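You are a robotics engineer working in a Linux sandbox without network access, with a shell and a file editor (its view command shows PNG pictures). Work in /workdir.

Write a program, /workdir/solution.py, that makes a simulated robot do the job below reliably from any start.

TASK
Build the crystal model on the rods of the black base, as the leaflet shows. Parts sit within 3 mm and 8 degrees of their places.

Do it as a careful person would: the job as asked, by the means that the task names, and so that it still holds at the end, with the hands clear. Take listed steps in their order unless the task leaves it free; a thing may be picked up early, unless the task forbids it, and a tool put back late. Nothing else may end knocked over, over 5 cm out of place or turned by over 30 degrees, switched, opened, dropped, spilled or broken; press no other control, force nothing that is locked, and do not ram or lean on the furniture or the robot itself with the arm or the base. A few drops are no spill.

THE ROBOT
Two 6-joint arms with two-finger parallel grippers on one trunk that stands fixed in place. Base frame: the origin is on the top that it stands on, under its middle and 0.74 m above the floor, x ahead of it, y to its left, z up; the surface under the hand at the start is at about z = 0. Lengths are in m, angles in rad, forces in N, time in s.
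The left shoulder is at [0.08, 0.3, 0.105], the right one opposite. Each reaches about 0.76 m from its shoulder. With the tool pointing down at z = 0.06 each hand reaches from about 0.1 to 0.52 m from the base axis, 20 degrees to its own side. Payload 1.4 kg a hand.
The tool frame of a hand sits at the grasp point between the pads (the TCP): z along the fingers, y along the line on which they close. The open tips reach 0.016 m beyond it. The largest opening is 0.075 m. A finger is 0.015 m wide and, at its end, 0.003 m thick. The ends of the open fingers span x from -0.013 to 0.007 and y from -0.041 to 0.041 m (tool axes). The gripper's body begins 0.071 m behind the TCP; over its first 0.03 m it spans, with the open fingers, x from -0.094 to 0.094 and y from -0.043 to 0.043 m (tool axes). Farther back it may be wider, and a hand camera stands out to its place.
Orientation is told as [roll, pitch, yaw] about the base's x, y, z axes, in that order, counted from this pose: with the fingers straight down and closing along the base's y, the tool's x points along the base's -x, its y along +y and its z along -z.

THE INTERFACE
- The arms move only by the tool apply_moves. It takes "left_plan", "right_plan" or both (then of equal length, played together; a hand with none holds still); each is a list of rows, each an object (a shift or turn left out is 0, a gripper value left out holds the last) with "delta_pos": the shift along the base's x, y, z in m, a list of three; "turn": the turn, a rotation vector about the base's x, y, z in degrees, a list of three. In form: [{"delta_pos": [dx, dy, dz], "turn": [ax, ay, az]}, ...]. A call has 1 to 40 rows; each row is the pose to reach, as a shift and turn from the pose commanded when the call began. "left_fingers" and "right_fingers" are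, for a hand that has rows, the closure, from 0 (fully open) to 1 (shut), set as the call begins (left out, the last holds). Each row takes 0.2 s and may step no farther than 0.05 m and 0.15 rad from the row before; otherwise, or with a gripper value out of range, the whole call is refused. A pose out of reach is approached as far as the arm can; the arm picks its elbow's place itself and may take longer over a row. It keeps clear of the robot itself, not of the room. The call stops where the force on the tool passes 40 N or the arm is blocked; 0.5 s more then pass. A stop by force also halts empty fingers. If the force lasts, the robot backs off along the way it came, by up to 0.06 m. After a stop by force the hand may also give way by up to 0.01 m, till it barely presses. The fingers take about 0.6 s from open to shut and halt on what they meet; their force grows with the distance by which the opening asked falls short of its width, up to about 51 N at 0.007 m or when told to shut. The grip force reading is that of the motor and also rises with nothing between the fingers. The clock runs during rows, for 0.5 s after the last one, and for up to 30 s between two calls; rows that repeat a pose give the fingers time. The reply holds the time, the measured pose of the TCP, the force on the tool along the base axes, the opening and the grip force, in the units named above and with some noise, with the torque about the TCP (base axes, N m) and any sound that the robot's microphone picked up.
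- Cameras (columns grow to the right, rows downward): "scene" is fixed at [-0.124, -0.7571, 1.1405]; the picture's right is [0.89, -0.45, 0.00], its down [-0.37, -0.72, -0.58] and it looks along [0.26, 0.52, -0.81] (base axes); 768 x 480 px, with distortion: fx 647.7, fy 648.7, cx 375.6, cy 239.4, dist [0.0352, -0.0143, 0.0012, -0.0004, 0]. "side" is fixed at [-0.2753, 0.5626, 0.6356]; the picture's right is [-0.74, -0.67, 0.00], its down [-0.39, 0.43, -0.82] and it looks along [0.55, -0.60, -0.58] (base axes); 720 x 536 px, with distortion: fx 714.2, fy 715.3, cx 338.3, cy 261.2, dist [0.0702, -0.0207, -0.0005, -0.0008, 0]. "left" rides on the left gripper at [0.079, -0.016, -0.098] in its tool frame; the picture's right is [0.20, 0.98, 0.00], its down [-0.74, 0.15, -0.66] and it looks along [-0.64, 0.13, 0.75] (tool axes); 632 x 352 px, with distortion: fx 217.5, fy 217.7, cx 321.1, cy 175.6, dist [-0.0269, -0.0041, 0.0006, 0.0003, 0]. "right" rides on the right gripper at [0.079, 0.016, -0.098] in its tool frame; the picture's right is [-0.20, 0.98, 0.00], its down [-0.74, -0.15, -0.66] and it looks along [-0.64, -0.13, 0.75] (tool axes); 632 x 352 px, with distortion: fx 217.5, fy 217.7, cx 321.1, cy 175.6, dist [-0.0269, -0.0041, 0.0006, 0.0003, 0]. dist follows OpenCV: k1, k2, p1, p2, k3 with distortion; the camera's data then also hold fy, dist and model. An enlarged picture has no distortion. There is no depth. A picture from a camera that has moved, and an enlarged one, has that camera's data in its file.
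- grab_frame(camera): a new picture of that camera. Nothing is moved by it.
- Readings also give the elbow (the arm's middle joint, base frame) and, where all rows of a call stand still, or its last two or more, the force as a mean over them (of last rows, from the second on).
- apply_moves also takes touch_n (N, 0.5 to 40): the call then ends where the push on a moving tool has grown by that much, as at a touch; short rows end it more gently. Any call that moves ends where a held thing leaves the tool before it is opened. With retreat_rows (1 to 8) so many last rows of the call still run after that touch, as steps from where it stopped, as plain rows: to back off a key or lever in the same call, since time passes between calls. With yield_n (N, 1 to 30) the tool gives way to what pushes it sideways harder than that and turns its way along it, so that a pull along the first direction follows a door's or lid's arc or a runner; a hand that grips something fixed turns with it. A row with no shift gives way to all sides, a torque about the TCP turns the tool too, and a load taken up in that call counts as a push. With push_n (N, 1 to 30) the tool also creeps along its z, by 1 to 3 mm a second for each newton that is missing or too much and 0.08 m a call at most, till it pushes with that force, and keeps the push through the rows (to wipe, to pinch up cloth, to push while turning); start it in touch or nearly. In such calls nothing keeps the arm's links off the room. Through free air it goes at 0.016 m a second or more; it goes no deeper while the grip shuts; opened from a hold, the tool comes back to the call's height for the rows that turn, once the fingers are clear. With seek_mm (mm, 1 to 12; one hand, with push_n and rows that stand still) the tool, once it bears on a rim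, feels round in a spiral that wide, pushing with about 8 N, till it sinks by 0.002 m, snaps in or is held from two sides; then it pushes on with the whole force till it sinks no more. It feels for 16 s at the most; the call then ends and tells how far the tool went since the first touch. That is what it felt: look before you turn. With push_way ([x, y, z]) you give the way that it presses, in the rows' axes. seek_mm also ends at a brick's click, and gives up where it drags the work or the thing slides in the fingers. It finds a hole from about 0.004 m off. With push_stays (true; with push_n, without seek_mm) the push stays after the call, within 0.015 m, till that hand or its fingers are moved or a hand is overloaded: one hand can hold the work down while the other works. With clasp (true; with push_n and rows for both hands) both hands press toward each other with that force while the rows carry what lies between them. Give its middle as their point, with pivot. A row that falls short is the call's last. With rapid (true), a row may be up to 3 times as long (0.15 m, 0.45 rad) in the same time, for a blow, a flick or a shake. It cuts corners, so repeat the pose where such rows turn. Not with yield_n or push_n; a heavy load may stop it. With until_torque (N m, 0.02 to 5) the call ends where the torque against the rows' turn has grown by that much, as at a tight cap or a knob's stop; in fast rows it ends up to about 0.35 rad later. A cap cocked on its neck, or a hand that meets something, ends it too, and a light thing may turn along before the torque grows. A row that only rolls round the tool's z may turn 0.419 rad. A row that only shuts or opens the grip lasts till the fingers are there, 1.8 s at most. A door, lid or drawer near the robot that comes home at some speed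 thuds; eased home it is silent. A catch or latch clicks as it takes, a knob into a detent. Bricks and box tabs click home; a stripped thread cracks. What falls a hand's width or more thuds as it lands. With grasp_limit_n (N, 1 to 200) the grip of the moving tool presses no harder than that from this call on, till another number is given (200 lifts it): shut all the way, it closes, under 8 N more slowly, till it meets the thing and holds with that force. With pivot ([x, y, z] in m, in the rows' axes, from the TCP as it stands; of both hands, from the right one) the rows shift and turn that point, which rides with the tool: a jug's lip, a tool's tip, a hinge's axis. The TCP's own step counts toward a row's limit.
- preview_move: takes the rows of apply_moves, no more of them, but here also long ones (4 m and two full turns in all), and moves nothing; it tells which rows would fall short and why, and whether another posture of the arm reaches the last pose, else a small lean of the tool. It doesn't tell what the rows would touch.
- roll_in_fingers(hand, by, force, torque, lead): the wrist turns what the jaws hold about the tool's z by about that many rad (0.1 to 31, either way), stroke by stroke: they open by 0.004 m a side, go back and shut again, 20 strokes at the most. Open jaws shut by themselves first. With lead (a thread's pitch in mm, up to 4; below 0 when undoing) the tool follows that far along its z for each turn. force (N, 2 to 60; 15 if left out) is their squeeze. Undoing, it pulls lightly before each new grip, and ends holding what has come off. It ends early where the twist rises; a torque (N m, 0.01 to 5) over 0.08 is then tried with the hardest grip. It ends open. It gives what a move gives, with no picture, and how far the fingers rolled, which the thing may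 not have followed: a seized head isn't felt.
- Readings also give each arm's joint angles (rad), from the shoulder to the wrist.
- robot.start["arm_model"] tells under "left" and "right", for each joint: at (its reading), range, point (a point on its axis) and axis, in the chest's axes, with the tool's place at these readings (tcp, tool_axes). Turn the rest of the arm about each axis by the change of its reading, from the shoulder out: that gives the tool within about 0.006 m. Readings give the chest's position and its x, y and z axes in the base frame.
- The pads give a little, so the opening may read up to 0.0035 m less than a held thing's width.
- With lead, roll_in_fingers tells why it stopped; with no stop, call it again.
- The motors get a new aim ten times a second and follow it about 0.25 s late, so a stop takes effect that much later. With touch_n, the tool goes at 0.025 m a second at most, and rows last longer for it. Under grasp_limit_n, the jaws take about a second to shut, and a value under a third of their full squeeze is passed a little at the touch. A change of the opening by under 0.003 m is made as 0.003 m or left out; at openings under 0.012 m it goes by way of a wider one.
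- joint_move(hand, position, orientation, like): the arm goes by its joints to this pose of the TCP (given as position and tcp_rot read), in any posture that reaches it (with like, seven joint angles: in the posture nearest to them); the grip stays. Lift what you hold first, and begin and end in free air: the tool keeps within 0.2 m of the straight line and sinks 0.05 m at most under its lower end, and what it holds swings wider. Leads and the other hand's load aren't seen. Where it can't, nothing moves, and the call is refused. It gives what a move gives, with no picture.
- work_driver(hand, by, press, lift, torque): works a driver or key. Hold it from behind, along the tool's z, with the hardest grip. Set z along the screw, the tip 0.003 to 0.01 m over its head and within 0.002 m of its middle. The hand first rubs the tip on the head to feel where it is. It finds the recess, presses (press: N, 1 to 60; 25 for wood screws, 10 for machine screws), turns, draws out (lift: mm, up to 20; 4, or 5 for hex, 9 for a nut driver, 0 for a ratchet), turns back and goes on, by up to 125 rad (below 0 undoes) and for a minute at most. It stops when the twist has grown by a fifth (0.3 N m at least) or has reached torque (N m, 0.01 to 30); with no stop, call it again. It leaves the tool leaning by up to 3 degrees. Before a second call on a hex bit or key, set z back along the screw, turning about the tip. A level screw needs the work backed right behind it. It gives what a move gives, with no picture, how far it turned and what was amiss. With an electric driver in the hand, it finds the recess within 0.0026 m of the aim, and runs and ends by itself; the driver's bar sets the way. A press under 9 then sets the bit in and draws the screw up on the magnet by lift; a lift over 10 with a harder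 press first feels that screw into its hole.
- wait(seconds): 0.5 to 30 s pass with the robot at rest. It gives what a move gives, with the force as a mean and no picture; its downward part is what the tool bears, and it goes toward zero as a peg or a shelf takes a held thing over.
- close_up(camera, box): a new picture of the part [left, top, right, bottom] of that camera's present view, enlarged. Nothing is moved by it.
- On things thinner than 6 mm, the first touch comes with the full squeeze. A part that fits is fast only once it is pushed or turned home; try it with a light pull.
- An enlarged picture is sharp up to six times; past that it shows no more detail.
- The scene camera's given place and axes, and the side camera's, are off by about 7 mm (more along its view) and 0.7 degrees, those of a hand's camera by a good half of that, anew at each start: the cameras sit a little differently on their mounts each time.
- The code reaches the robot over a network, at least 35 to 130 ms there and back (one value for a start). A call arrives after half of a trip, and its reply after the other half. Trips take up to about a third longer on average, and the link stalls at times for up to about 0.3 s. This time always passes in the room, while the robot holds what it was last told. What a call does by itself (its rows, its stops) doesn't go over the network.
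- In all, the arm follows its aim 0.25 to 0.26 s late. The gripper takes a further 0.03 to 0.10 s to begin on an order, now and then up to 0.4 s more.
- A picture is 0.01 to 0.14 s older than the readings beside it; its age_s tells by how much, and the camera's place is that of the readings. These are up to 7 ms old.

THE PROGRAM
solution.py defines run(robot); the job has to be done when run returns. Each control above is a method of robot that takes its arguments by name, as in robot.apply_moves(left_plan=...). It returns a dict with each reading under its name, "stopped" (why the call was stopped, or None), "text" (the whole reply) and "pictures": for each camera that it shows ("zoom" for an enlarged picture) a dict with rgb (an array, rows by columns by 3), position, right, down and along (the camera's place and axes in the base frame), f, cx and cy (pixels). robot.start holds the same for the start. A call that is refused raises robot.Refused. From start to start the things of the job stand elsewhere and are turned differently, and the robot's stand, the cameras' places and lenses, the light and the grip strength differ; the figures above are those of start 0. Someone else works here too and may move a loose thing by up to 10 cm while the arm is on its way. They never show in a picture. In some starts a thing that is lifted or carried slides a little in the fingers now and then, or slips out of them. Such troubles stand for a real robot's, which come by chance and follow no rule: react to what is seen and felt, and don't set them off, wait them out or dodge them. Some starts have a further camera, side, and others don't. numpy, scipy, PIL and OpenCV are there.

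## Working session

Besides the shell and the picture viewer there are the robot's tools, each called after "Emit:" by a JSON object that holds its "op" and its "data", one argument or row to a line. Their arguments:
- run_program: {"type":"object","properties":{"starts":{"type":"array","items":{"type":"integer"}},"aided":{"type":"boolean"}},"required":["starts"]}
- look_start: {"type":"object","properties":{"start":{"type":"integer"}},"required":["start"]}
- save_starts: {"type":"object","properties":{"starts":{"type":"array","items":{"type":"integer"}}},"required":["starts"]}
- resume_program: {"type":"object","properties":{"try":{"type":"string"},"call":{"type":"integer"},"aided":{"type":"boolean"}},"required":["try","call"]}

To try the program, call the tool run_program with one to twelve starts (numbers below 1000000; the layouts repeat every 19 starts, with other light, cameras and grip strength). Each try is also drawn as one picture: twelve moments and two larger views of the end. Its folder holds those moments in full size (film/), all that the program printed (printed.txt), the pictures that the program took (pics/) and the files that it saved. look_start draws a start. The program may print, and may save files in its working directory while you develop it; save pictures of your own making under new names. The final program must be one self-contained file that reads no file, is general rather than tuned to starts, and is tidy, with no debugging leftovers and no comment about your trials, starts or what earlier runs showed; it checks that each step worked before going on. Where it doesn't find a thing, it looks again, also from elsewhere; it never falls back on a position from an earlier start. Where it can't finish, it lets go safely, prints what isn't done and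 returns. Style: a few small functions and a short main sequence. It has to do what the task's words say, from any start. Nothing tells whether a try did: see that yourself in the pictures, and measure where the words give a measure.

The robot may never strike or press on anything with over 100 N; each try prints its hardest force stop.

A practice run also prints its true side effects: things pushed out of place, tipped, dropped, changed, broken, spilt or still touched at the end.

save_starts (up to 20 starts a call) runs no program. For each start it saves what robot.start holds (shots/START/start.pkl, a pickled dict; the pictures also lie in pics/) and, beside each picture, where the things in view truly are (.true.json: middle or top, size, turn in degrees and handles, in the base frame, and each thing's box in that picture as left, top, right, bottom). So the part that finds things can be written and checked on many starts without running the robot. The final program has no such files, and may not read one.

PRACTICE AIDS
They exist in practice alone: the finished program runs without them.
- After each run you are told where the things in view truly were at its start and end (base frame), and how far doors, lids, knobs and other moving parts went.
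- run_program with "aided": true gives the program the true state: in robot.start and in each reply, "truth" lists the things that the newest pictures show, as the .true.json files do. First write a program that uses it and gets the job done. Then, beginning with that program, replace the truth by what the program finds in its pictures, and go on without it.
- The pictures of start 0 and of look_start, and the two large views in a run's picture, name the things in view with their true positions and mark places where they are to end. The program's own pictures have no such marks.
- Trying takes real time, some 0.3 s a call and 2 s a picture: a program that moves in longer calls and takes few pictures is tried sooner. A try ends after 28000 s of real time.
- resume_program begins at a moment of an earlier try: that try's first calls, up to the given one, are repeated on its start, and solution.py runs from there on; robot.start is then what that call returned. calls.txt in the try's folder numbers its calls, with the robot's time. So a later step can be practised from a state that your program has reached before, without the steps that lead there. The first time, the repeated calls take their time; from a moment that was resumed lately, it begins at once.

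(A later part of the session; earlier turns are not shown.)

View /workdir/v/a.png

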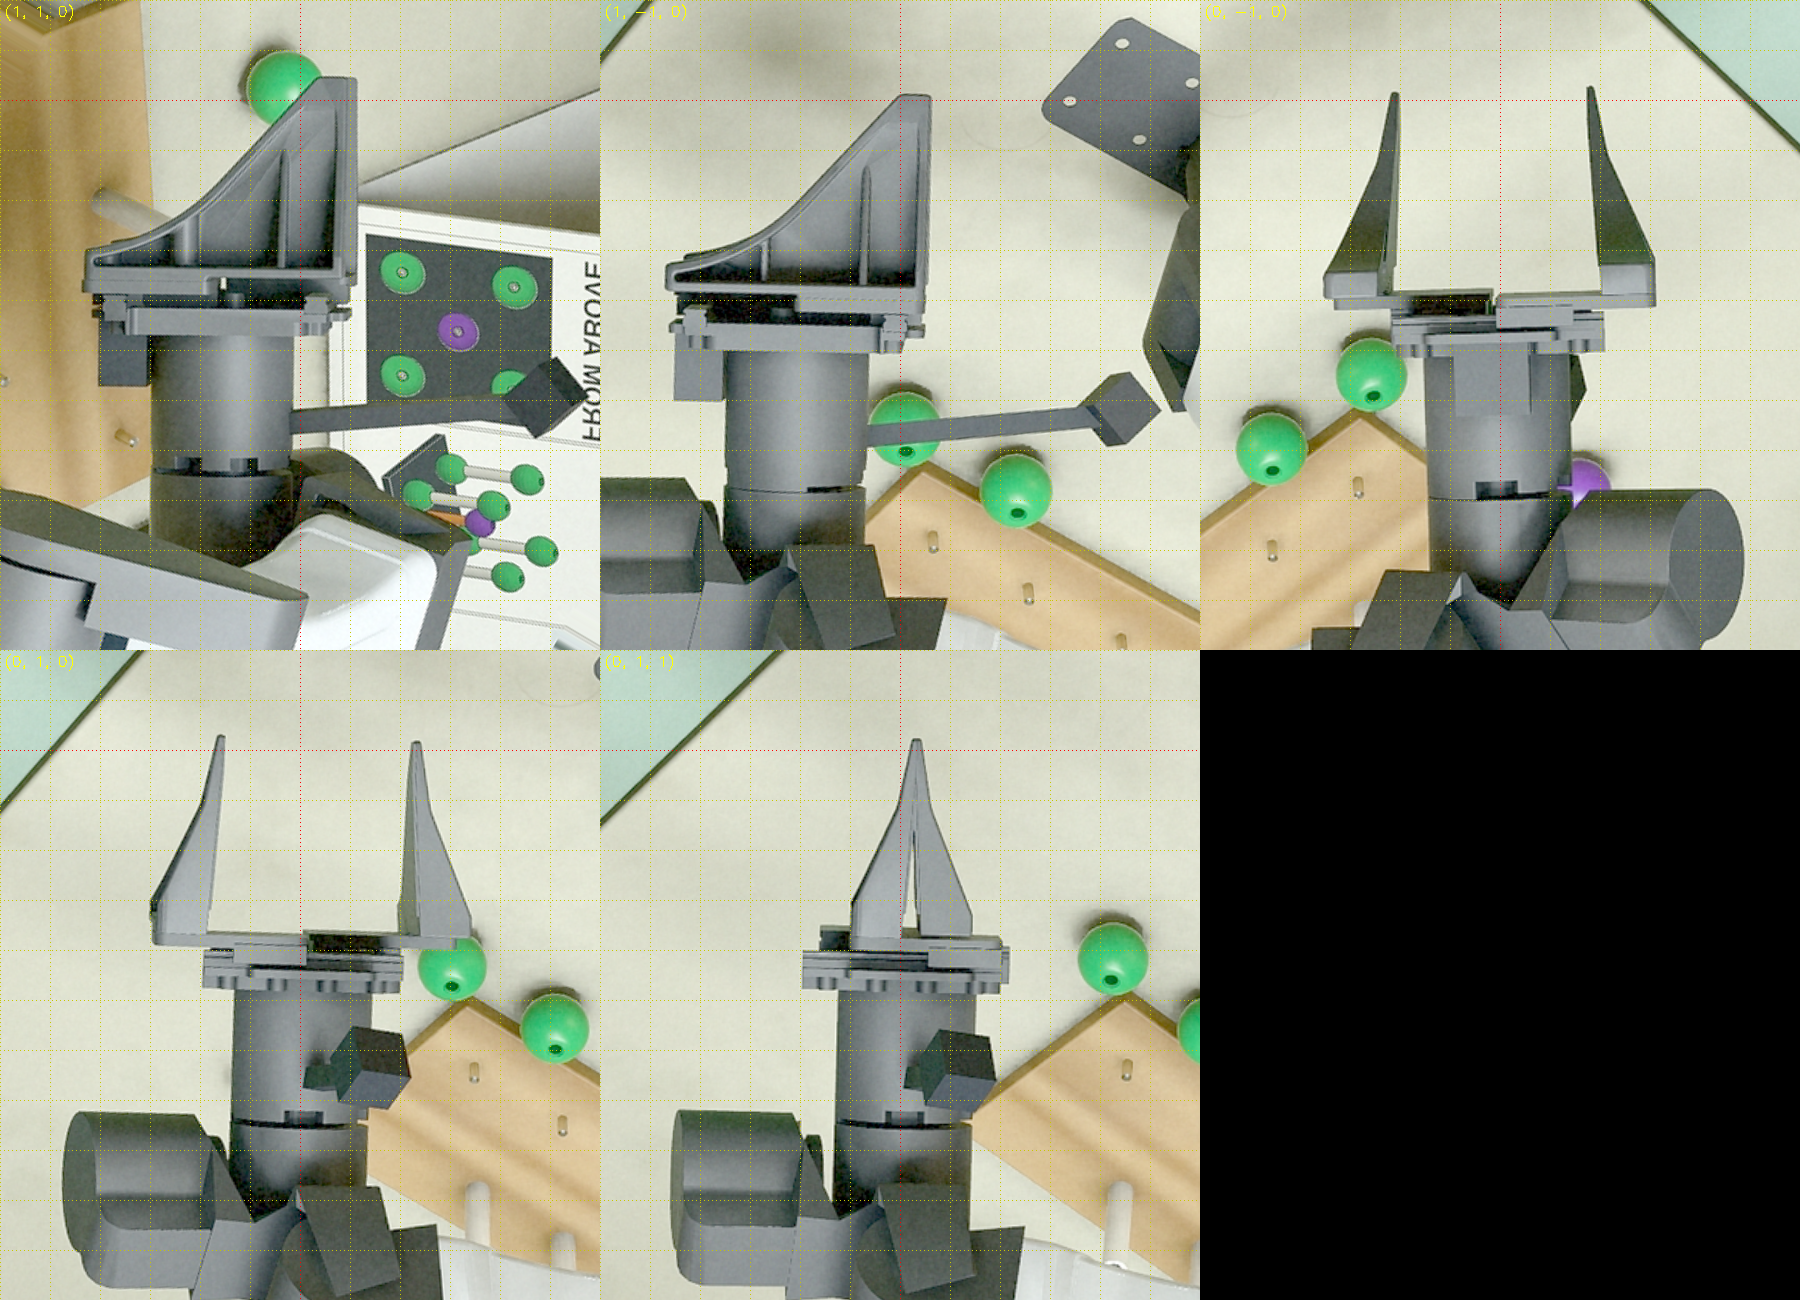

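```bash
cd /workdir && ls && cat lib0.py && cat vis0.py
```

```text
cal.pkl
cal2.pkl
e1.py
e2.py
e3.py
kin.py
lib0.py
mont.py
pics
plot.py
runs
shots
solution.py
start0
t1.py
t10.py
t11.py
t12.py
t13.py
t2.py
t3.py
t4.py
t5.py
t6.py
t7.py
t8.py
t9.py
v
vis0.py
import numpy as np, cv2, pickle, time
from scipy.spatial.transform import Rotation as Rot
np.set_printoptions(precision=4,suppress=True,linewidth=200)
SIDE={'left':1,'right':-1}
DOWN=np.diag([-1.,1,-1])
def rot(v): return Rot.from_rotvec(v).as_matrix()
def rv(R): return Rot.from_matrix(R).as_rotvec()
def aim(az,tilt): return rot([0,0,az])@rot([0,-tilt,0])@DOWN
L1,L2,BETA=0.264,np.hypot(0.245,0.06),np.arctan2(0.06,0.245)
LO=np.array([-2.5,-1.536,0.035,-1.536,-1.536,-2.059]);HI=np.array([2.5,2.059,3.054,1.536,1.536,2.059])
def ik(h,p,R):
    W=p-0.044*R[:,0]-0.1662*R[:,2]-[0.06,0.3*SIDE[h],0.105]
    yaw=np.arctan2(W[1],W[0]); M=rot([0,0,-yaw])@R
    phi=np.arctan2(M[0,2],-M[2,2]); sg=np.arcsin(M[1,2])
    N=rot([-sg,0,0])@rot([0,phi,0])@M@DOWN
    roll=np.arctan2(N[1,0],N[0,0])
    a=np.hypot(W[0],W[1])-0.02-0.074*np.sin(phi); z=W[2]+0.074*np.cos(phi)
    c=(a*a+z*z-L1*L1-L2*L2)/(2*L1*L2)
    if abs(c)>0.995: return None
    e=np.arccos(c); q2=np.arctan2(a,z)-np.arctan2(L2*np.sin(e),L1+L2*c)
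    return np.array([yaw,q2,e+BETA,np.pi-phi-q2-e-BETA,sg,roll])
def fk(h,q):
    yaw,q2,q4,q5,sg,roll=q; phi=np.pi-q2-q4-q5; f=q2+q4-BETA
    a=0.02+L1*np.sin(q2)+L2*np.sin(f)+0.074*np.sin(phi); z=L1*np.cos(q2)+L2*np.cos(f)-0.074*np.cos(phi)
    R=rot([0,0,yaw])@rot([0,-phi,0])@rot([sg,0,0])@rot([0,0,roll])@DOWN
    W=np.array([0.06+a*np.cos(yaw),0.3*SIDE[h]+a*np.sin(yaw),0.105+z])
    return W+0.044*R[:,0]+0.1662*R[:,2],R
def ok(q,m=0.04): return q is not None and (q>LO+m).all() and (q<HI-m).all()
def pose(r,h): return np.array(r[h+'_position']),Rot.from_euler('xyz',r[h+'_tcp_rot']).as_matrix()@DOWN
class Bot:
    def __init__(s,robot): s.robot=robot; s.r=robot.start; s.log=[]
    def rows(s,h,poses):
        p0,R0=pose(s.r,h)
        return [{'delta_pos':(p-p0).tolist(),'turn':np.degrees(rv(R@R0.T)).tolist()} for p,R in poses]
    def goq(s,h,q,**k):
        q0=ik(h,*pose(s.r,h)); n=1
        while True:
            P=[fk(h,q0+(q-q0)*t) for t in np.linspace(0,1,n+1)]
            if all(np.linalg.norm(a[0]-b[0])<0.045 and np.linalg.norm(rv(a[1]@b[1].T))<0.135 for a,b in zip(P,P[1:])): break
            n+=1
        s.r=s.robot.apply_moves(**{h+'_plan':s.rows(h,P[1:])},**k); return s.r
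    def line(s,h,p,R,step=0.04,**k):
        p0,R0=pose(s.r,h); w=rv(R@R0.T); n=int(max(np.linalg.norm(p-p0)/step,np.linalg.norm(w)/0.13))+1
        s.r=s.robot.apply_moves(**{h+'_plan':s.rows(h,[(p0+(p-p0)*t,rot(w*t)@R0) for t in np.arange(1,n+1)/n])},**k); return s.r
    def pic(s,c,box=None,tag=None):
        r=s.robot.close_up(camera=c,box=[int(b) for b in box]) if box is not None else s.robot.grab_frame(camera=c)
        p=r['pictures']['zoom' if box is not None else c]
        s.log.append(dict(cam=c,tag=tag,pic=p,r={k:v for k,v in s.r.items() if k not in('pictures','arm_model')},truth=r.get('truth')))
        return p
    def save(s): pickle.dump(s.log,open('log.pkl','wb'))
def proj(c,P):
    d=np.asarray(P)-c['position']; z=d@c['along']
    return np.stack([c['cx']+c['f']*(d@c['right'])/z,c['cy']+c['f']*(d@c['down'])/z],-1)
from lib0 import *
from scipy.optimize import least_squares
class View:
    def __init__(s,p):
        s.f,s.c=p['f'],np.array([p['cx'],p['cy']]); s.rgb=p['rgb']
        if 'dist' in p:
            K=np.array([[p['f'],0,p['cx']],[0,p['fy'],p['cy']],[0,0,1]]); N=K.copy(); N[1,1]=p['f']
            s.rgb=cv2.undistort(p['rgb'],K,np.array(p['dist']),None,N)
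        s.p=np.array(p['position']); s.R=Rot.from_matrix(np.array([p['right'],p['down'],p['along']]).T).as_matrix()
        s.grey=s.rgb.astype(np.float32).mean(2)
    def px(s,P,x=None):
        p,R=(s.p,s.R) if x is None else (s.p+x[:3],rot(x[3:6])@s.R)
        d=(np.asarray(P)-p)@R; return s.c+s.f*d[...,:2]/d[...,2:]
def sample(img,u): 
    return cv2.remap(img,u[...,0].astype(np.float32),u[...,1].astype(np.float32),cv2.INTER_LINEAR,borderMode=cv2.BORDER_REPLICATE)
def square(half,t):
    P=[];T=[]
    for k in range(4):
        R=rot([0,0,k*np.pi/2]); P.append(np.c_[np.full_like(t,half),t,0*t]@R.T); T.append(np.tile(R[:,1],(len(t),1)))
    return np.vstack(P),np.vstack(T)
def fit_lines(v,c,yaw,half=0.045,search=60):
    P,T=square(half,np.linspace(-0.038,0.038,40)); Rb=rot([0,0,yaw]); P=P@Rb.T+c; T=T@Rb.T
    w=max(0.7,v.f*0.0005/np.linalg.norm(c-v.p)); g=cv2.GaussianBlur(v.grey,(0,0),w)
    top=cv2.morphologyEx(g,cv2.MORPH_TOPHAT,np.ones((int(4*w)*2+1,)*2)); m=np.clip(top/(g-top+25),0,1)
    u=v.px(P); mb=cv2.GaussianBlur(m,(0,0),1.5*w); best=None
    uc=u.mean(0); S=np.arange(-search,search+1,max(1,w)); G=np.stack(np.meshgrid(S,S),-1).reshape(-1,1,2)
    for sc in (0.85,0.92,1,1.08,1.16):
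      for a in (-.08,-.04,0,.04,.08):
        uu=(u[::3]-uc)@rot([0,0,a])[:2,:2].T*sc+uc
        s=np.sqrt(sample(mb,(uu+G)[:32000])).mean(1); k=s.argmax()
        if best is None or s[k]>best[0]: best=(s[k],(u-uc)@rot([0,0,a])[:2,:2].T*sc+uc+G[k])
    x=least_squares(lambda x:np.r_[(v.px(P,x)-best[1]).ravel(),x[:3]*500],np.zeros(6)).x
    for rng in (5,4,3,2,2):
        u=v.px(P,x); t=v.px(P+T*1e-4,x)-u; n=t[:,::-1]*[1,-1]/np.linalg.norm(t,axis=1)[:,None]
        o=np.arange(-rng*w-3*w,rng*w+3*w+.01,w/4); pr=sample(g,u[:,None]+o[None,:,None]*n[:,None])
        r=np.minimum(pr[:,12:-12]-pr[:,:-24],pr[:,12:-12]-pr[:,24:]); k=r.argmax(1); i=np.arange(len(k))
        good=(r[i,k]>8)&(k>0)&(k<r.shape[1]-1)&(u>3).all(1)&(u<np.array(g.shape[::-1])-4).all(1); k=k+12
        a,b,d=pr[i,k-3],pr[i,k],pr[i,k+3]; off=o[k]+0.75*w*np.clip(0.5*(a-d)/np.minimum(a-2*b+d,-1e-3),-1,1)
        q=u+off[:,None]*n
        res=lambda x:np.r_[((v.px(P[good],x)-q[good])*n[good]).sum(1),x[:3]*5]
        s=least_squares(res,x,loss='cauchy',f_scale=0.15*rng,x_scale=[1e-3]*3+[5e-3]*3); x=s.x
    e=np.abs(s.fun[:-3]); return x,(e<0.5).sum(),np.median(e)
```

```bash
cd /workdir && cat t1.py && python3 t1.py | cut -c1-400 | head -150; cat mont.py; cat t12.py
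```

```text
import pickle,json,numpy as np,cv2,glob
for i in range(19):
    s=pickle.load(open(f'shots/{i}/start.pkl','rb'))
    th={}
    for f in glob.glob(f'shots/{i}/pics/*.true.json'):
        for t in json.load(open(f))['things']:
            th[(t['name'],tuple(t['centre']))]=t
    print('START',i,list(s['pictures']),{c:(p['rgb'].shape,p['f'],np.round(p['position'],2).tolist()) for c,p in s['pictures'].items() if c in('scene','side')}, s['left_position'],s['right_position'], s['chest position'])
    for k in sorted(th):
        t=th[k]; print('   ',t['name'],t['centre'],t['size'],t['yaw'],t['tilt'], {a:b for a,b in t.items() if a not in('name','centre','size','yaw','tilt','box','foot_top_z')})
START 0 ['scene', 'right', 'left', 'side'] {'scene': ((480, 768, 3), 647.7, [-0.12, -0.76, 1.14]), 'side': ((536, 720, 3), 714.2, [-0.28, 0.56, 0.64])} [0.3959, 0.2954, 0.1173] [0.3971, -0.2964, 0.1189] [0.0001, -0.0001, 0.1049]
    green ball [0.167, -0.31, 0.017] [0.036, 0.034, 0.033] -74.0 97 {}
    green ball [0.171, -0.004, 0.017] [0.036, 0.034, 0.033] 170.0 0 {}
    green ball [0.175, -0.095, 0.017] [0.036, 0.034, 0.033] 71.0 0 {}
    green ball [0.2, 0.155, 0.029] [0.036, 0.034, 0.033] -145.0 0 {}
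    green ball [0.244, -0.237, 0.029] [0.036, 0.034, 0.033] 56.0 0 {}
    green ball [0.261, 0.383, 0.017] [0.036, 0.034, 0.033] -167.0 0 {}
    green ball [0.37, -0.247, 0.017] [0.036, 0.034, 0.033] 132.0 0 {}
    green ball [0.402, 0.246, 0.017] [0.036, 0.034, 0.033] -105.0 0 {}
    model base [0.305, -0.042, 0.067] [0.15, 0.15, 0.133] -86.0 0 {}
    orange spacer [0.403, 0.322, 0.023] [0.013, 0.013, 0.047] -121.0 0 {}
    peg board [0.269, -0.307, 0.012] [0.24, 0.13, 0.024] -100.0 0 {}
    purple ball [0.206, -0.44, 0.015] [0.033, 0.031, 0.03] 60.0 0 {}
    white spacer [0.295, 0.158, 0.04] [0.013, 0.013, 0.057] -88.0 0 {}
    white spacer [0.297, 0.098, 0.04] [0.013, 0.013, 0.057] -88.0 0 {}
    white spacer [0.298, -0.343, 0.04] [0.013, 0.013, 0.057] -100.0 0 {}
    white spacer [0.309, -0.284, 0.04] [0.013, 0.013, 0.057] -100.0 0 {}
START 1 ['scene', 'right', 'left', 'side'] {'scene': ((480, 768, 3), 647.7, [-0.03, 0.64, 1.2]), 'side': ((536, 720, 3), 750.8, [0.08, 0.06, 1.06])} [0.397, 0.2958, 0.1128] [0.398, -0.2953, 0.119] [0.0001, -0.0, 0.1051]
    green ball [0.279, -0.208, 0.017] [0.036, 0.034, 0.033] 97.0 0 {}
    green ball [0.284, 0.091, 0.017] [0.036, 0.034, 0.033] 104.0 0 {}
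    green ball [0.312, -0.088, 0.017] [0.036, 0.034, 0.033] 28.0 0 {}
    green ball [0.364, -0.363, 0.017] [0.036, 0.034, 0.033] 43.0 0 {}
    green ball [0.366, 0.382, 0.029] [0.036, 0.034, 0.033] 8.0 0 {}
    green ball [0.449, -0.42, 0.017] [0.036, 0.034, 0.033] -168.0 111 {}
    green ball [0.455, 0.359, 0.017] [0.036, 0.034, 0.033] 37.0 112 {}
    green ball [0.505, 0.212, 0.017] [0.036, 0.034, 0.033] 107.0 0 {}
    model base [0.441, 0.005, 0.067] [0.15, 0.15, 0.133] -100.0 0 {}
    orange spacer [0.252, 0.286, 0.006] [0.013, 0.013, 0.047] -88.0 90 {}
    peg board [0.344, 0.295, 0.012] [0.24, 0.13, 0.024] -100.0 0 {}
    purple ball [0.396, -0.199, 0.027] [0.033, 0.031, 0.03] 18.0 2 {}
    white spacer [0.363, 0.2, 0.04] [0.013, 0.013, 0.057] -100.0 0 {}
    white spacer [0.373, 0.259, 0.04] [0.013, 0.013, 0.057] -100.0 0 {}
    white spacer [0.48, -0.255, 0.04] [0.013, 0.013, 0.057] -93.0 0 {}
    white spacer [0.483, -0.195, 0.04] [0.013, 0.013, 0.057] -93.0 0 {}
START 2 ['scene', 'right', 'left', 'side'] {'scene': ((480, 768, 3), 647.7, [-0.45, -1.06, 1.01]), 'side': ((536, 720, 3), 750.8, [0.05, -0.11, 0.97])} [0.3973, 0.2949, 0.1241] [0.3955, -0.2948, 0.1254] [-0.0, 0.0002, 0.105]
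    green ball [0.275, 0.173, 0.017] [0.036, 0.034, 0.033] 38.0 0 {}
    green ball [0.288, -0.191, 0.017] [0.036, 0.034, 0.033] -141.0 0 {}
    green ball [0.293, 0.247, 0.017] [0.036, 0.034, 0.033] -155.0 0 {}
    green ball [0.318, 0.328, 0.017] [0.036, 0.034, 0.033] 93.0 180 {}
    green ball [0.361, 0.167, 0.017] [0.036, 0.034, 0.033] 110.0 69 {}
    green ball [0.48, -0.05, 0.017] [0.036, 0.034, 0.033] -11.0 0 {}
    green ball [0.483, -0.209, 0.017] [0.036, 0.034, 0.033] 56.0 0 {}
    green ball [0.501, -0.126, 0.017] [0.036, 0.034, 0.033] 170.0 0 {}
    model base [0.324, 0.048, 0.067] [0.15, 0.15, 0.133] 178.0 0 {}
    orange spacer [0.404, 0.423, 0.023] [0.013, 0.013, 0.047] 158.0 0 {}
    peg board [0.439, 0.267, 0.012] [0.24, 0.13, 0.024] -87.0 0 {}
    purple ball [0.494, 0.031, 0.015] [0.033, 0.031, 0.03] 138.0 0 {}
    white spacer [0.434, -0.18, 0.04] [0.013, 0.013, 0.057] -88.0 0 {}
    white spacer [0.436, -0.24, 0.04] [0.013, 0.013, 0.057] -88.0 0 {}
    white spacer [0.475, 0.239, 0.04] [0.013, 0.013, 0.057] -87.0 0 {}
    white spacer [0.479, 0.179, 0.04] [0.013, 0.013, 0.057] -87.0 0 {}
START 3 ['scene', 'right', 'left', 'side'] {'scene': ((480, 768, 3), 647.7, [0.44, 1.09, 1.01]), 'side': ((536, 720, 3), 750.8, [0.11, -0.41, 0.86])} [0.2139, 0.5146, 0.1124] [0.3973, -0.2956, 0.1192] [-0.0, -0.0, 0.1049]
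    green ball [0.285, -0.206, 0.017] [0.036, 0.034, 0.033] -176.0 0 {}
    green ball [0.286, 0.125, 0.017] [0.036, 0.034, 0.033] 73.0 0 {}
    green ball [0.317, 0.363, 0.017] [0.036, 0.034, 0.033] -5.0 0 {}
    green ball [0.342, 0.549, 0.017] [0.036, 0.034, 0.033] -64.0 0 {}
    green ball [0.345, -0.272, 0.017] [0.036, 0.034, 0.033] 168.0 0 {}
    green ball [0.412, -0.103, 0.029] [0.036, 0.034, 0.033] -138.0 0 {}
    green ball [0.414, 0.301, 0.029] [0.036, 0.034, 0.033] -17.0 0 {}
    green ball [0.525, 0.418, 0.017] [0.036, 0.034, 0.033] -95.0 0 {}
    model base [0.414, 0.116, 0.067] [0.15, 0.15, 0.133] -88.0 0 {}
    orange spacer [0.284, 0.458, 0.023] [0.013, 0.013, 0.047] 0.0 0 {}
    peg board [0.449, -0.109, 0.012] [0.24, 0.13, 0.024] -85.0 0 {}
    purple ball [0.575, -0.169, 0.015] [0.033, 0.031, 0.03] 23.0 180 {}
    white spacer [0.459, 0.387, 0.04] [0.013, 0.013, 0.057] -89.0 0 {}
    white spacer [0.46, 0.327, 0.04] [0.013, 0.013, 0.057] -89.0 0 {}
    white spacer [0.481, -0.075, 0.04] [0.013, 0.013, 0.057] -85.0 0 {}
    white spacer [0.487, -0.135, 0.04] [0.013, 0.013, 0.057] -85.0 0 {}
START 4 ['scene', 'right', 'left', 'side'] {'scene': ((480, 768, 3), 486.2, [0.56, 0.59, 0.9]), 'side': ((536, 720, 3), 737.9, [0.02, 0.01, 1.03])} [0.2168, 0.5145, 0.1112] [0.3965, -0.2953, 0.1191] [-0.0, 0.0002, 0.105]
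    green ball [0.232, 0.031, 0.017] [0.036, 0.034, 0.033] -170.0 0 {}
    green ball [0.251, -0.141, 0.017] [0.036, 0.034, 0.033] -89.0 111 {}
    green ball [0.262, 0.24, 0.017] [0.036, 0.034, 0.033] 65.0 0 {}
    green ball [0.313, -0.289, 0.017] [0.036, 0.034, 0.033] -170.0 0 {}
    green ball [0.324, 0.519, 0.017] [0.036, 0.034, 0.033] -168.0 0 {}
    green ball [0.426, 0.447, 0.029] [0.036, 0.034, 0.033] 91.0 0 {}
    green ball [0.441, 0.014, 0.017] [0.036, 0.034, 0.033] -91.0 0 {}
    green ball [0.443, 0.385, 0.029] [0.036, 0.034, 0.033] 39.0 0 {}
    model base [0.353, 0.126, 0.067] [0.15, 0.15, 0.133] -90.0 0 {}
    orange spacer [0.228, 0.463, 0.023] [0.013, 0.013, 0.047] 28.0 0 {}
    peg board [0.355, -0.12, 0.012] [0.24, 0.13, 0.024] -90.0 0 {}
    purple ball [0.394, -0.27, 0.016] [0.033, 0.031, 0.03] 64.0 54 {}
    white spacer [0.39, -0.15, 0.04] [0.013, 0.013, 0.057] -90.0 0 {}
    white spacer [0.39, -0.09, 0.04] [0.013, 0.013, 0.057] -90.0 0 {}
    white spacer [0.433, 0.331, 0.04] [0.013, 0.013, 0.057] -82.0 0 {}
    white spacer [0.441, 0.272, 0.04] [0.013, 0.013, 0.057] -82.0 0 {}
START 5 ['scene', 'right', 'left', 'side'] {'scene': ((480, 768, 3), 647.7, [-0.37, -0.81, 0.78]), 'side': ((536, 720, 3), 750.8, [0.06, -0.01, 1.05])} [0.3965, 0.2954, 0.1126] [0.3978, -0.2962, 0.1188] [-0.0, 0.0, 0.105]
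    green ball [0.272, 0.326, 0.017] [0.036, 0.034, 0.033] -144.0 0 {}
    green ball [0.276, -0.345, 0.017] [0.036, 0.034, 0.033] -40.0 0 {}
    green ball [0.279, -0.277, 0.017] [0.036, 0.034, 0.033] 23.0 0 {}
    green ball [0.282, -0.032, 0.017] [0.036, 0.034, 0.033] 100.0 0 {}
    green ball [0.356, 0.125, 0.017] [0.036, 0.034, 0.033] 4.0 97 {}
    green ball [0.396, 0.455, 0.017] [0.036, 0.034, 0.033] 110.0 180 {}
    green ball [0.504, 0.231, 0.017] [0.036, 0.034, 0.033] 107.0 0 {}
    green ball [0.507, -0.257, 0.017] [0.036, 0.034, 0.033] 174.0 0 {}
    model base [0.4, 0.022, 0.067] [0.15, 0.15, 0.133] -94.0 0 {}
    orange spacer [0.484, 0.131, 0.023] [0.013, 0.013, 0.047] 38.0 0 {}
    peg board [0.384, 0.276, 0.012] [0.24, 0.13, 0.024] -91.0 0 {}
    purple ball [0.411, -0.368, 0.015] [0.033, 0.031, 0.03] 56.0 0 {}
    white spacer [0.401, -0.234, 0.04] [0.013, 0.013, 0.057] -93.0 0 {}
    white spacer [0.404, -0.174, 0.04] [0.013, 0.013, 0.057] -93.0 0 {}
    white spacer [0.417, 0.185, 0.04] [0.013, 0.013, 0.057] -91.0 0 {}
    white spacer [0.419, 0.245, 0.04] [0.013, 0.013, 0.057] -91.0 0 {}
START 6 ['scene', 'right', 'left', 'side'] {'scene': ((480, 768, 3), 623.4, [-0.06, -0.38, 0.83]), 'side': ((536, 720, 3), 750.8, [-0.07, 0.12, 1.37])} [0.3975, 0.2947, 0.1127] [0.3989, -0.2954, 0.1191] [-0.0002, 0.0001, 0.1051]
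    green ball [0.231, 0.062, 0.017] [0.036, 0.034, 0.033] 89.0 0 {}
    green ball [0.242, 0.225, 0.017] [0.036, 0.034, 0.033] -144.0 0 {}
    green ball [0.254, 0.366, 0.017] [0.036, 0.034, 0.033] 158.0 0 {}
    green ball [0.28, -0.173, 0.017] [0.036, 0.034, 0.033] -16.0 0 {}
    green ball [0.374, 0.518, 0.017] [0.036, 0.034, 0.033] -9.0 0 {}
    green ball [0.386, -0.021, 0.029] [0.036, 0.034, 0.033] 158.0 0 {}
    green ball [0.475, 0.419, 0.017] [0.036, 0.034, 0.033] -19.0 0 {}
    green ball [0.494, -0.158, 0.017] [0.036, 0.034, 0.033] -179.0 69 {}
    model base [0.375, 0.151, 0.067] [0.15, 0.15, 0.133] -87.0 0 {}
    orange spacer [0.438, 0.327, 0.023] [0.013, 0.013, 0.047] 142.0 0 {}
    peg board [0.355, 0.37, 0.012] [0.24, 0.13, 0.024] -90.0 0 {}
    purple ball [0.319, -0.29, 0.015] [0.033, 0.031, 0.03] -162.0 0 {}
    white spacer [0.39, 0.28, 0.04] [0.013, 0.013, 0.057] -90.0 0 {}
    white spacer [0.39, 0.34, 0.04] [0.013, 0.013, 0.057] -90.0 0 {}
    white spacer [0.403, -0.143, 0.04] [0.013, 0.013, 0.057] -93.0 0 {}
    white spacer [0.407, -0.084, 0.04] [0.013, 0.013, 0.057] -93.0 0 {}
START 7 ['scene', 'right', 'left', 'side'] {'scene': ((480, 768, 3), 569.3, [-0.32, 0.5, 0.69]), 'side': ((536, 720, 3), 735.8, [-0.14, -0.17, 1.03])} [0.398, 0.295, 0.1105] [0.3964, -0.2962, 0.1218] [0.0, -0.0002, 0.1049]
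    green ball [0.126, -0.04, 0.017] [0.036, 0.034, 0.033] -61.0 0 {}
    green ball [0.144, -0.402, 0.017] [0.036, 0.034, 0.033] 13.0 0 {}
    green ball [0.158, 0.337, 0.017] [0.036, 0.034, 0.033] 77.0 0 {}
    green ball [0.164, -0.171, 0.017] [0.036, 0.034, 0.033] 77.0 0 {}
    green ball [0.19, 0.161, 0.017] [0.036, 0.034, 0.033] -144.0 0 {}
    green ball [0.294, 0.325, 0.029] [0.036, 0.034, 0.033] 65.0 0 {}
    green ball [0.34, -0.171, 0.017] [0.036, 0.034, 0.033] 28.0 0 {}
    green ball [0.365, -0.278, 0.017] [0.036, 0.034, 0.033] -102.0 0 {}
    model base [0.256, -0.033, 0.067] [0.15, 0.15, 0.133] -86.0 0 {}
    orange spacer [0.367, -0.001, 0.023] [0.013, 0.013, 0.047] -26.0 0 {}
    peg board [0.272, 0.242, 0.012] [0.24, 0.13, 0.024] -84.0 0 {}
    purple ball [0.321, -0.466, 0.016] [0.033, 0.031, 0.03] -167.0 97 {}
    white spacer [0.29, -0.3, 0.04] [0.013, 0.013, 0.057] -90.0 0 {}
    white spacer [0.29, -0.24, 0.04] [0.013, 0.013, 0.057] -90.0 0 {}
    white spacer [0.31, 0.217, 0.04] [0.013, 0.013, 0.057] -84.0 0 {}
    white spacer [0.317, 0.157, 0.04] [0.013, 0.013, 0.057] -84.0 0 {}
START 8 ['scene', 'right', 'left', 'side'] {'scene': ((480, 768, 3), 620.8, [0.62, 0.45, 0.88]), 'side': ((536, 720, 3), 750.8, [0.05, -0.02, 1.0])} [0.3967, 0.2956, 0.113] [0.3974, -0.2952, 0.1195] [0.0001, -0.0001, 0.105]
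    green ball [0.272, -0.168, 0.017] [0.036, 0.034, 0.033] -100.0 0 {}
    green ball [0.282, 0.122, 0.017] [0.036, 0.034, 0.033] 11.0 0 {}
    green ball [0.286, -0.022, 0.017] [0.036, 0.034, 0.033] -175.0 0 {}
    green ball [0.296, 0.305, 0.017] [0.036, 0.034, 0.033] 57.0 0 {}
    green ball [0.306, -0.195, 0.017] [0.036, 0.034, 0.033] -40.0 69 {}
    green ball [0.354, 0.099, 0.029] [0.036, 0.034, 0.033] 60.0 0 {}
    green ball [0.477, 0.232, 0.029] [0.036, 0.034, 0.033] 90.0 0 {}
    green ball [0.523, -0.281, 0.017] [0.036, 0.034, 0.033] 101.0 97 {}
    model base [0.44, -0.035, 0.067] [0.15, 0.15, 0.133] -92.0 0 {}
    orange spacer [0.364, 0.351, 0.023] [0.013, 0.013, 0.047] 10.0 0 {}
    peg board [0.405, -0.27, 0.012] [0.24, 0.13, 0.024] -90.0 0 {}
    purple ball [0.495, -0.384, 0.015] [0.033, 0.031, 0.03] -5.0 0 {}
    white spacer [0.44, -0.3, 0.04] [0.013, 0.013, 0.057] -90.0 0 {}
import cv2,sys,numpy as np,os
def mont(ims,out,cols=2,w=None,labels=None):
    ims=[cv2.imread(i) if isinstance(i,str) else i for i in ims]
    if w: ims=[cv2.resize(i,(w,int(i.shape[0]*w/i.shape[1])),interpolation=cv2.INTER_AREA) for i in ims]
    H=max(i.shape[0] for i in ims);W=max(i.shape[1] for i in ims)
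    rows=(len(ims)+cols-1)//cols
    M=np.zeros((rows*H,cols*W,3),np.uint8)
    for k,i in enumerate(ims):
        if i.ndim==2: i=cv2.cvtColor(i,cv2.COLOR_GRAY2BGR)
        y,x=k//cols*H,k%cols*W
        M[y:y+i.shape[0],x:x+i.shape[1]]=i
        if labels: cv2.putText(M,str(labels[k]),(x+4,y+16),0,0.5,(0,255,255),1)
    cv2.imwrite(out,M)
if __name__=='__main__':
    cols=int(sys.argv[1]); w=int(sys.argv[2]) or None; f=sys.argv[3:]
    mont(f,'v/a.png',cols,w,[os.path.basename(x)[:-4] for x in f])
from vis0 import *
def tips(grey,guess):
    out=[]
    for u in guess:
        x0,y0=int(u[0])-35,int(u[1])-30; g=cv2.resize(grey[y0:y0+70,x0:x0+70],None,fx=4,fy=4,interpolation=cv2.INTER_CUBIC)
        lo=np.percentile(g[-60:],10); hi=np.median(g[:100]); m=cv2.morphologyEx((g<lo+0.4*(hi-lo)).astype(np.uint8),cv2.MORPH_OPEN,np.ones((5,5),np.uint8))
        n,lab,st,_=cv2.connectedComponentsWithStats(m); k=1+np.argmax(np.bincount(lab[-60:].ravel(),minlength=n)[1:])
        y,x=np.nonzero(lab==k); t=y<y.min()+8
        out.append([x0+(x[t].mean()+0.5)/4-0.5,y0+(y.min())/4-0.5])
    return np.array(out)
if __name__=='__main__':
  A=[]
  for i in range(19):
    s=pickle.load(open(f'shots/{i}/start.pkl','rb'))
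    for h in SIDE:
        v=View(s['pictures'][h]); p,R=pose(s,h); Y=np.array([[0,-.039,0],[0,.039,0]])
        u=tips(v.grey,v.px(p+(Y+[0.004,0,0.016])@R.T))
        r=least_squares(lambda x:(v.px(p+(Y+x)@R.T)-u).ravel(),np.zeros(3)); A.append(np.r_[r.x*1000,abs(r.fun).max()])
  A=np.array(A); g=A[:,3]<1.5; print(A.round(1).T); print(g.sum(),np.median(A[g],0),A[g].mean(0),A[g].std(0))
  for run in ('004_start24','004_start32'):
    L=pickle.load(open(f'runs/{run}/log.pkl','rb'))
    for h in SIDE:
        l=[l for l in L if l['tag']=='cal' and l['cam']==h]; V=[View(a['pic']) for a in l]; p,R=pose(l[0]['r'],h); v=V[0]
        for k in (0,7,14):
            u=tips(np.percentile([v.grey for v in V[k:k+7]],70,axis=0).astype(np.float32),v.px(p+(Y+[0.004,0,0.016])@R.T))
            r=least_squares(lambda x:(v.px(p+(Y+x)@R.T)-u).ravel(),np.zeros(3)); print(run,h,(r.x*1000).round(1),abs(r.fun).max().round(2))
```

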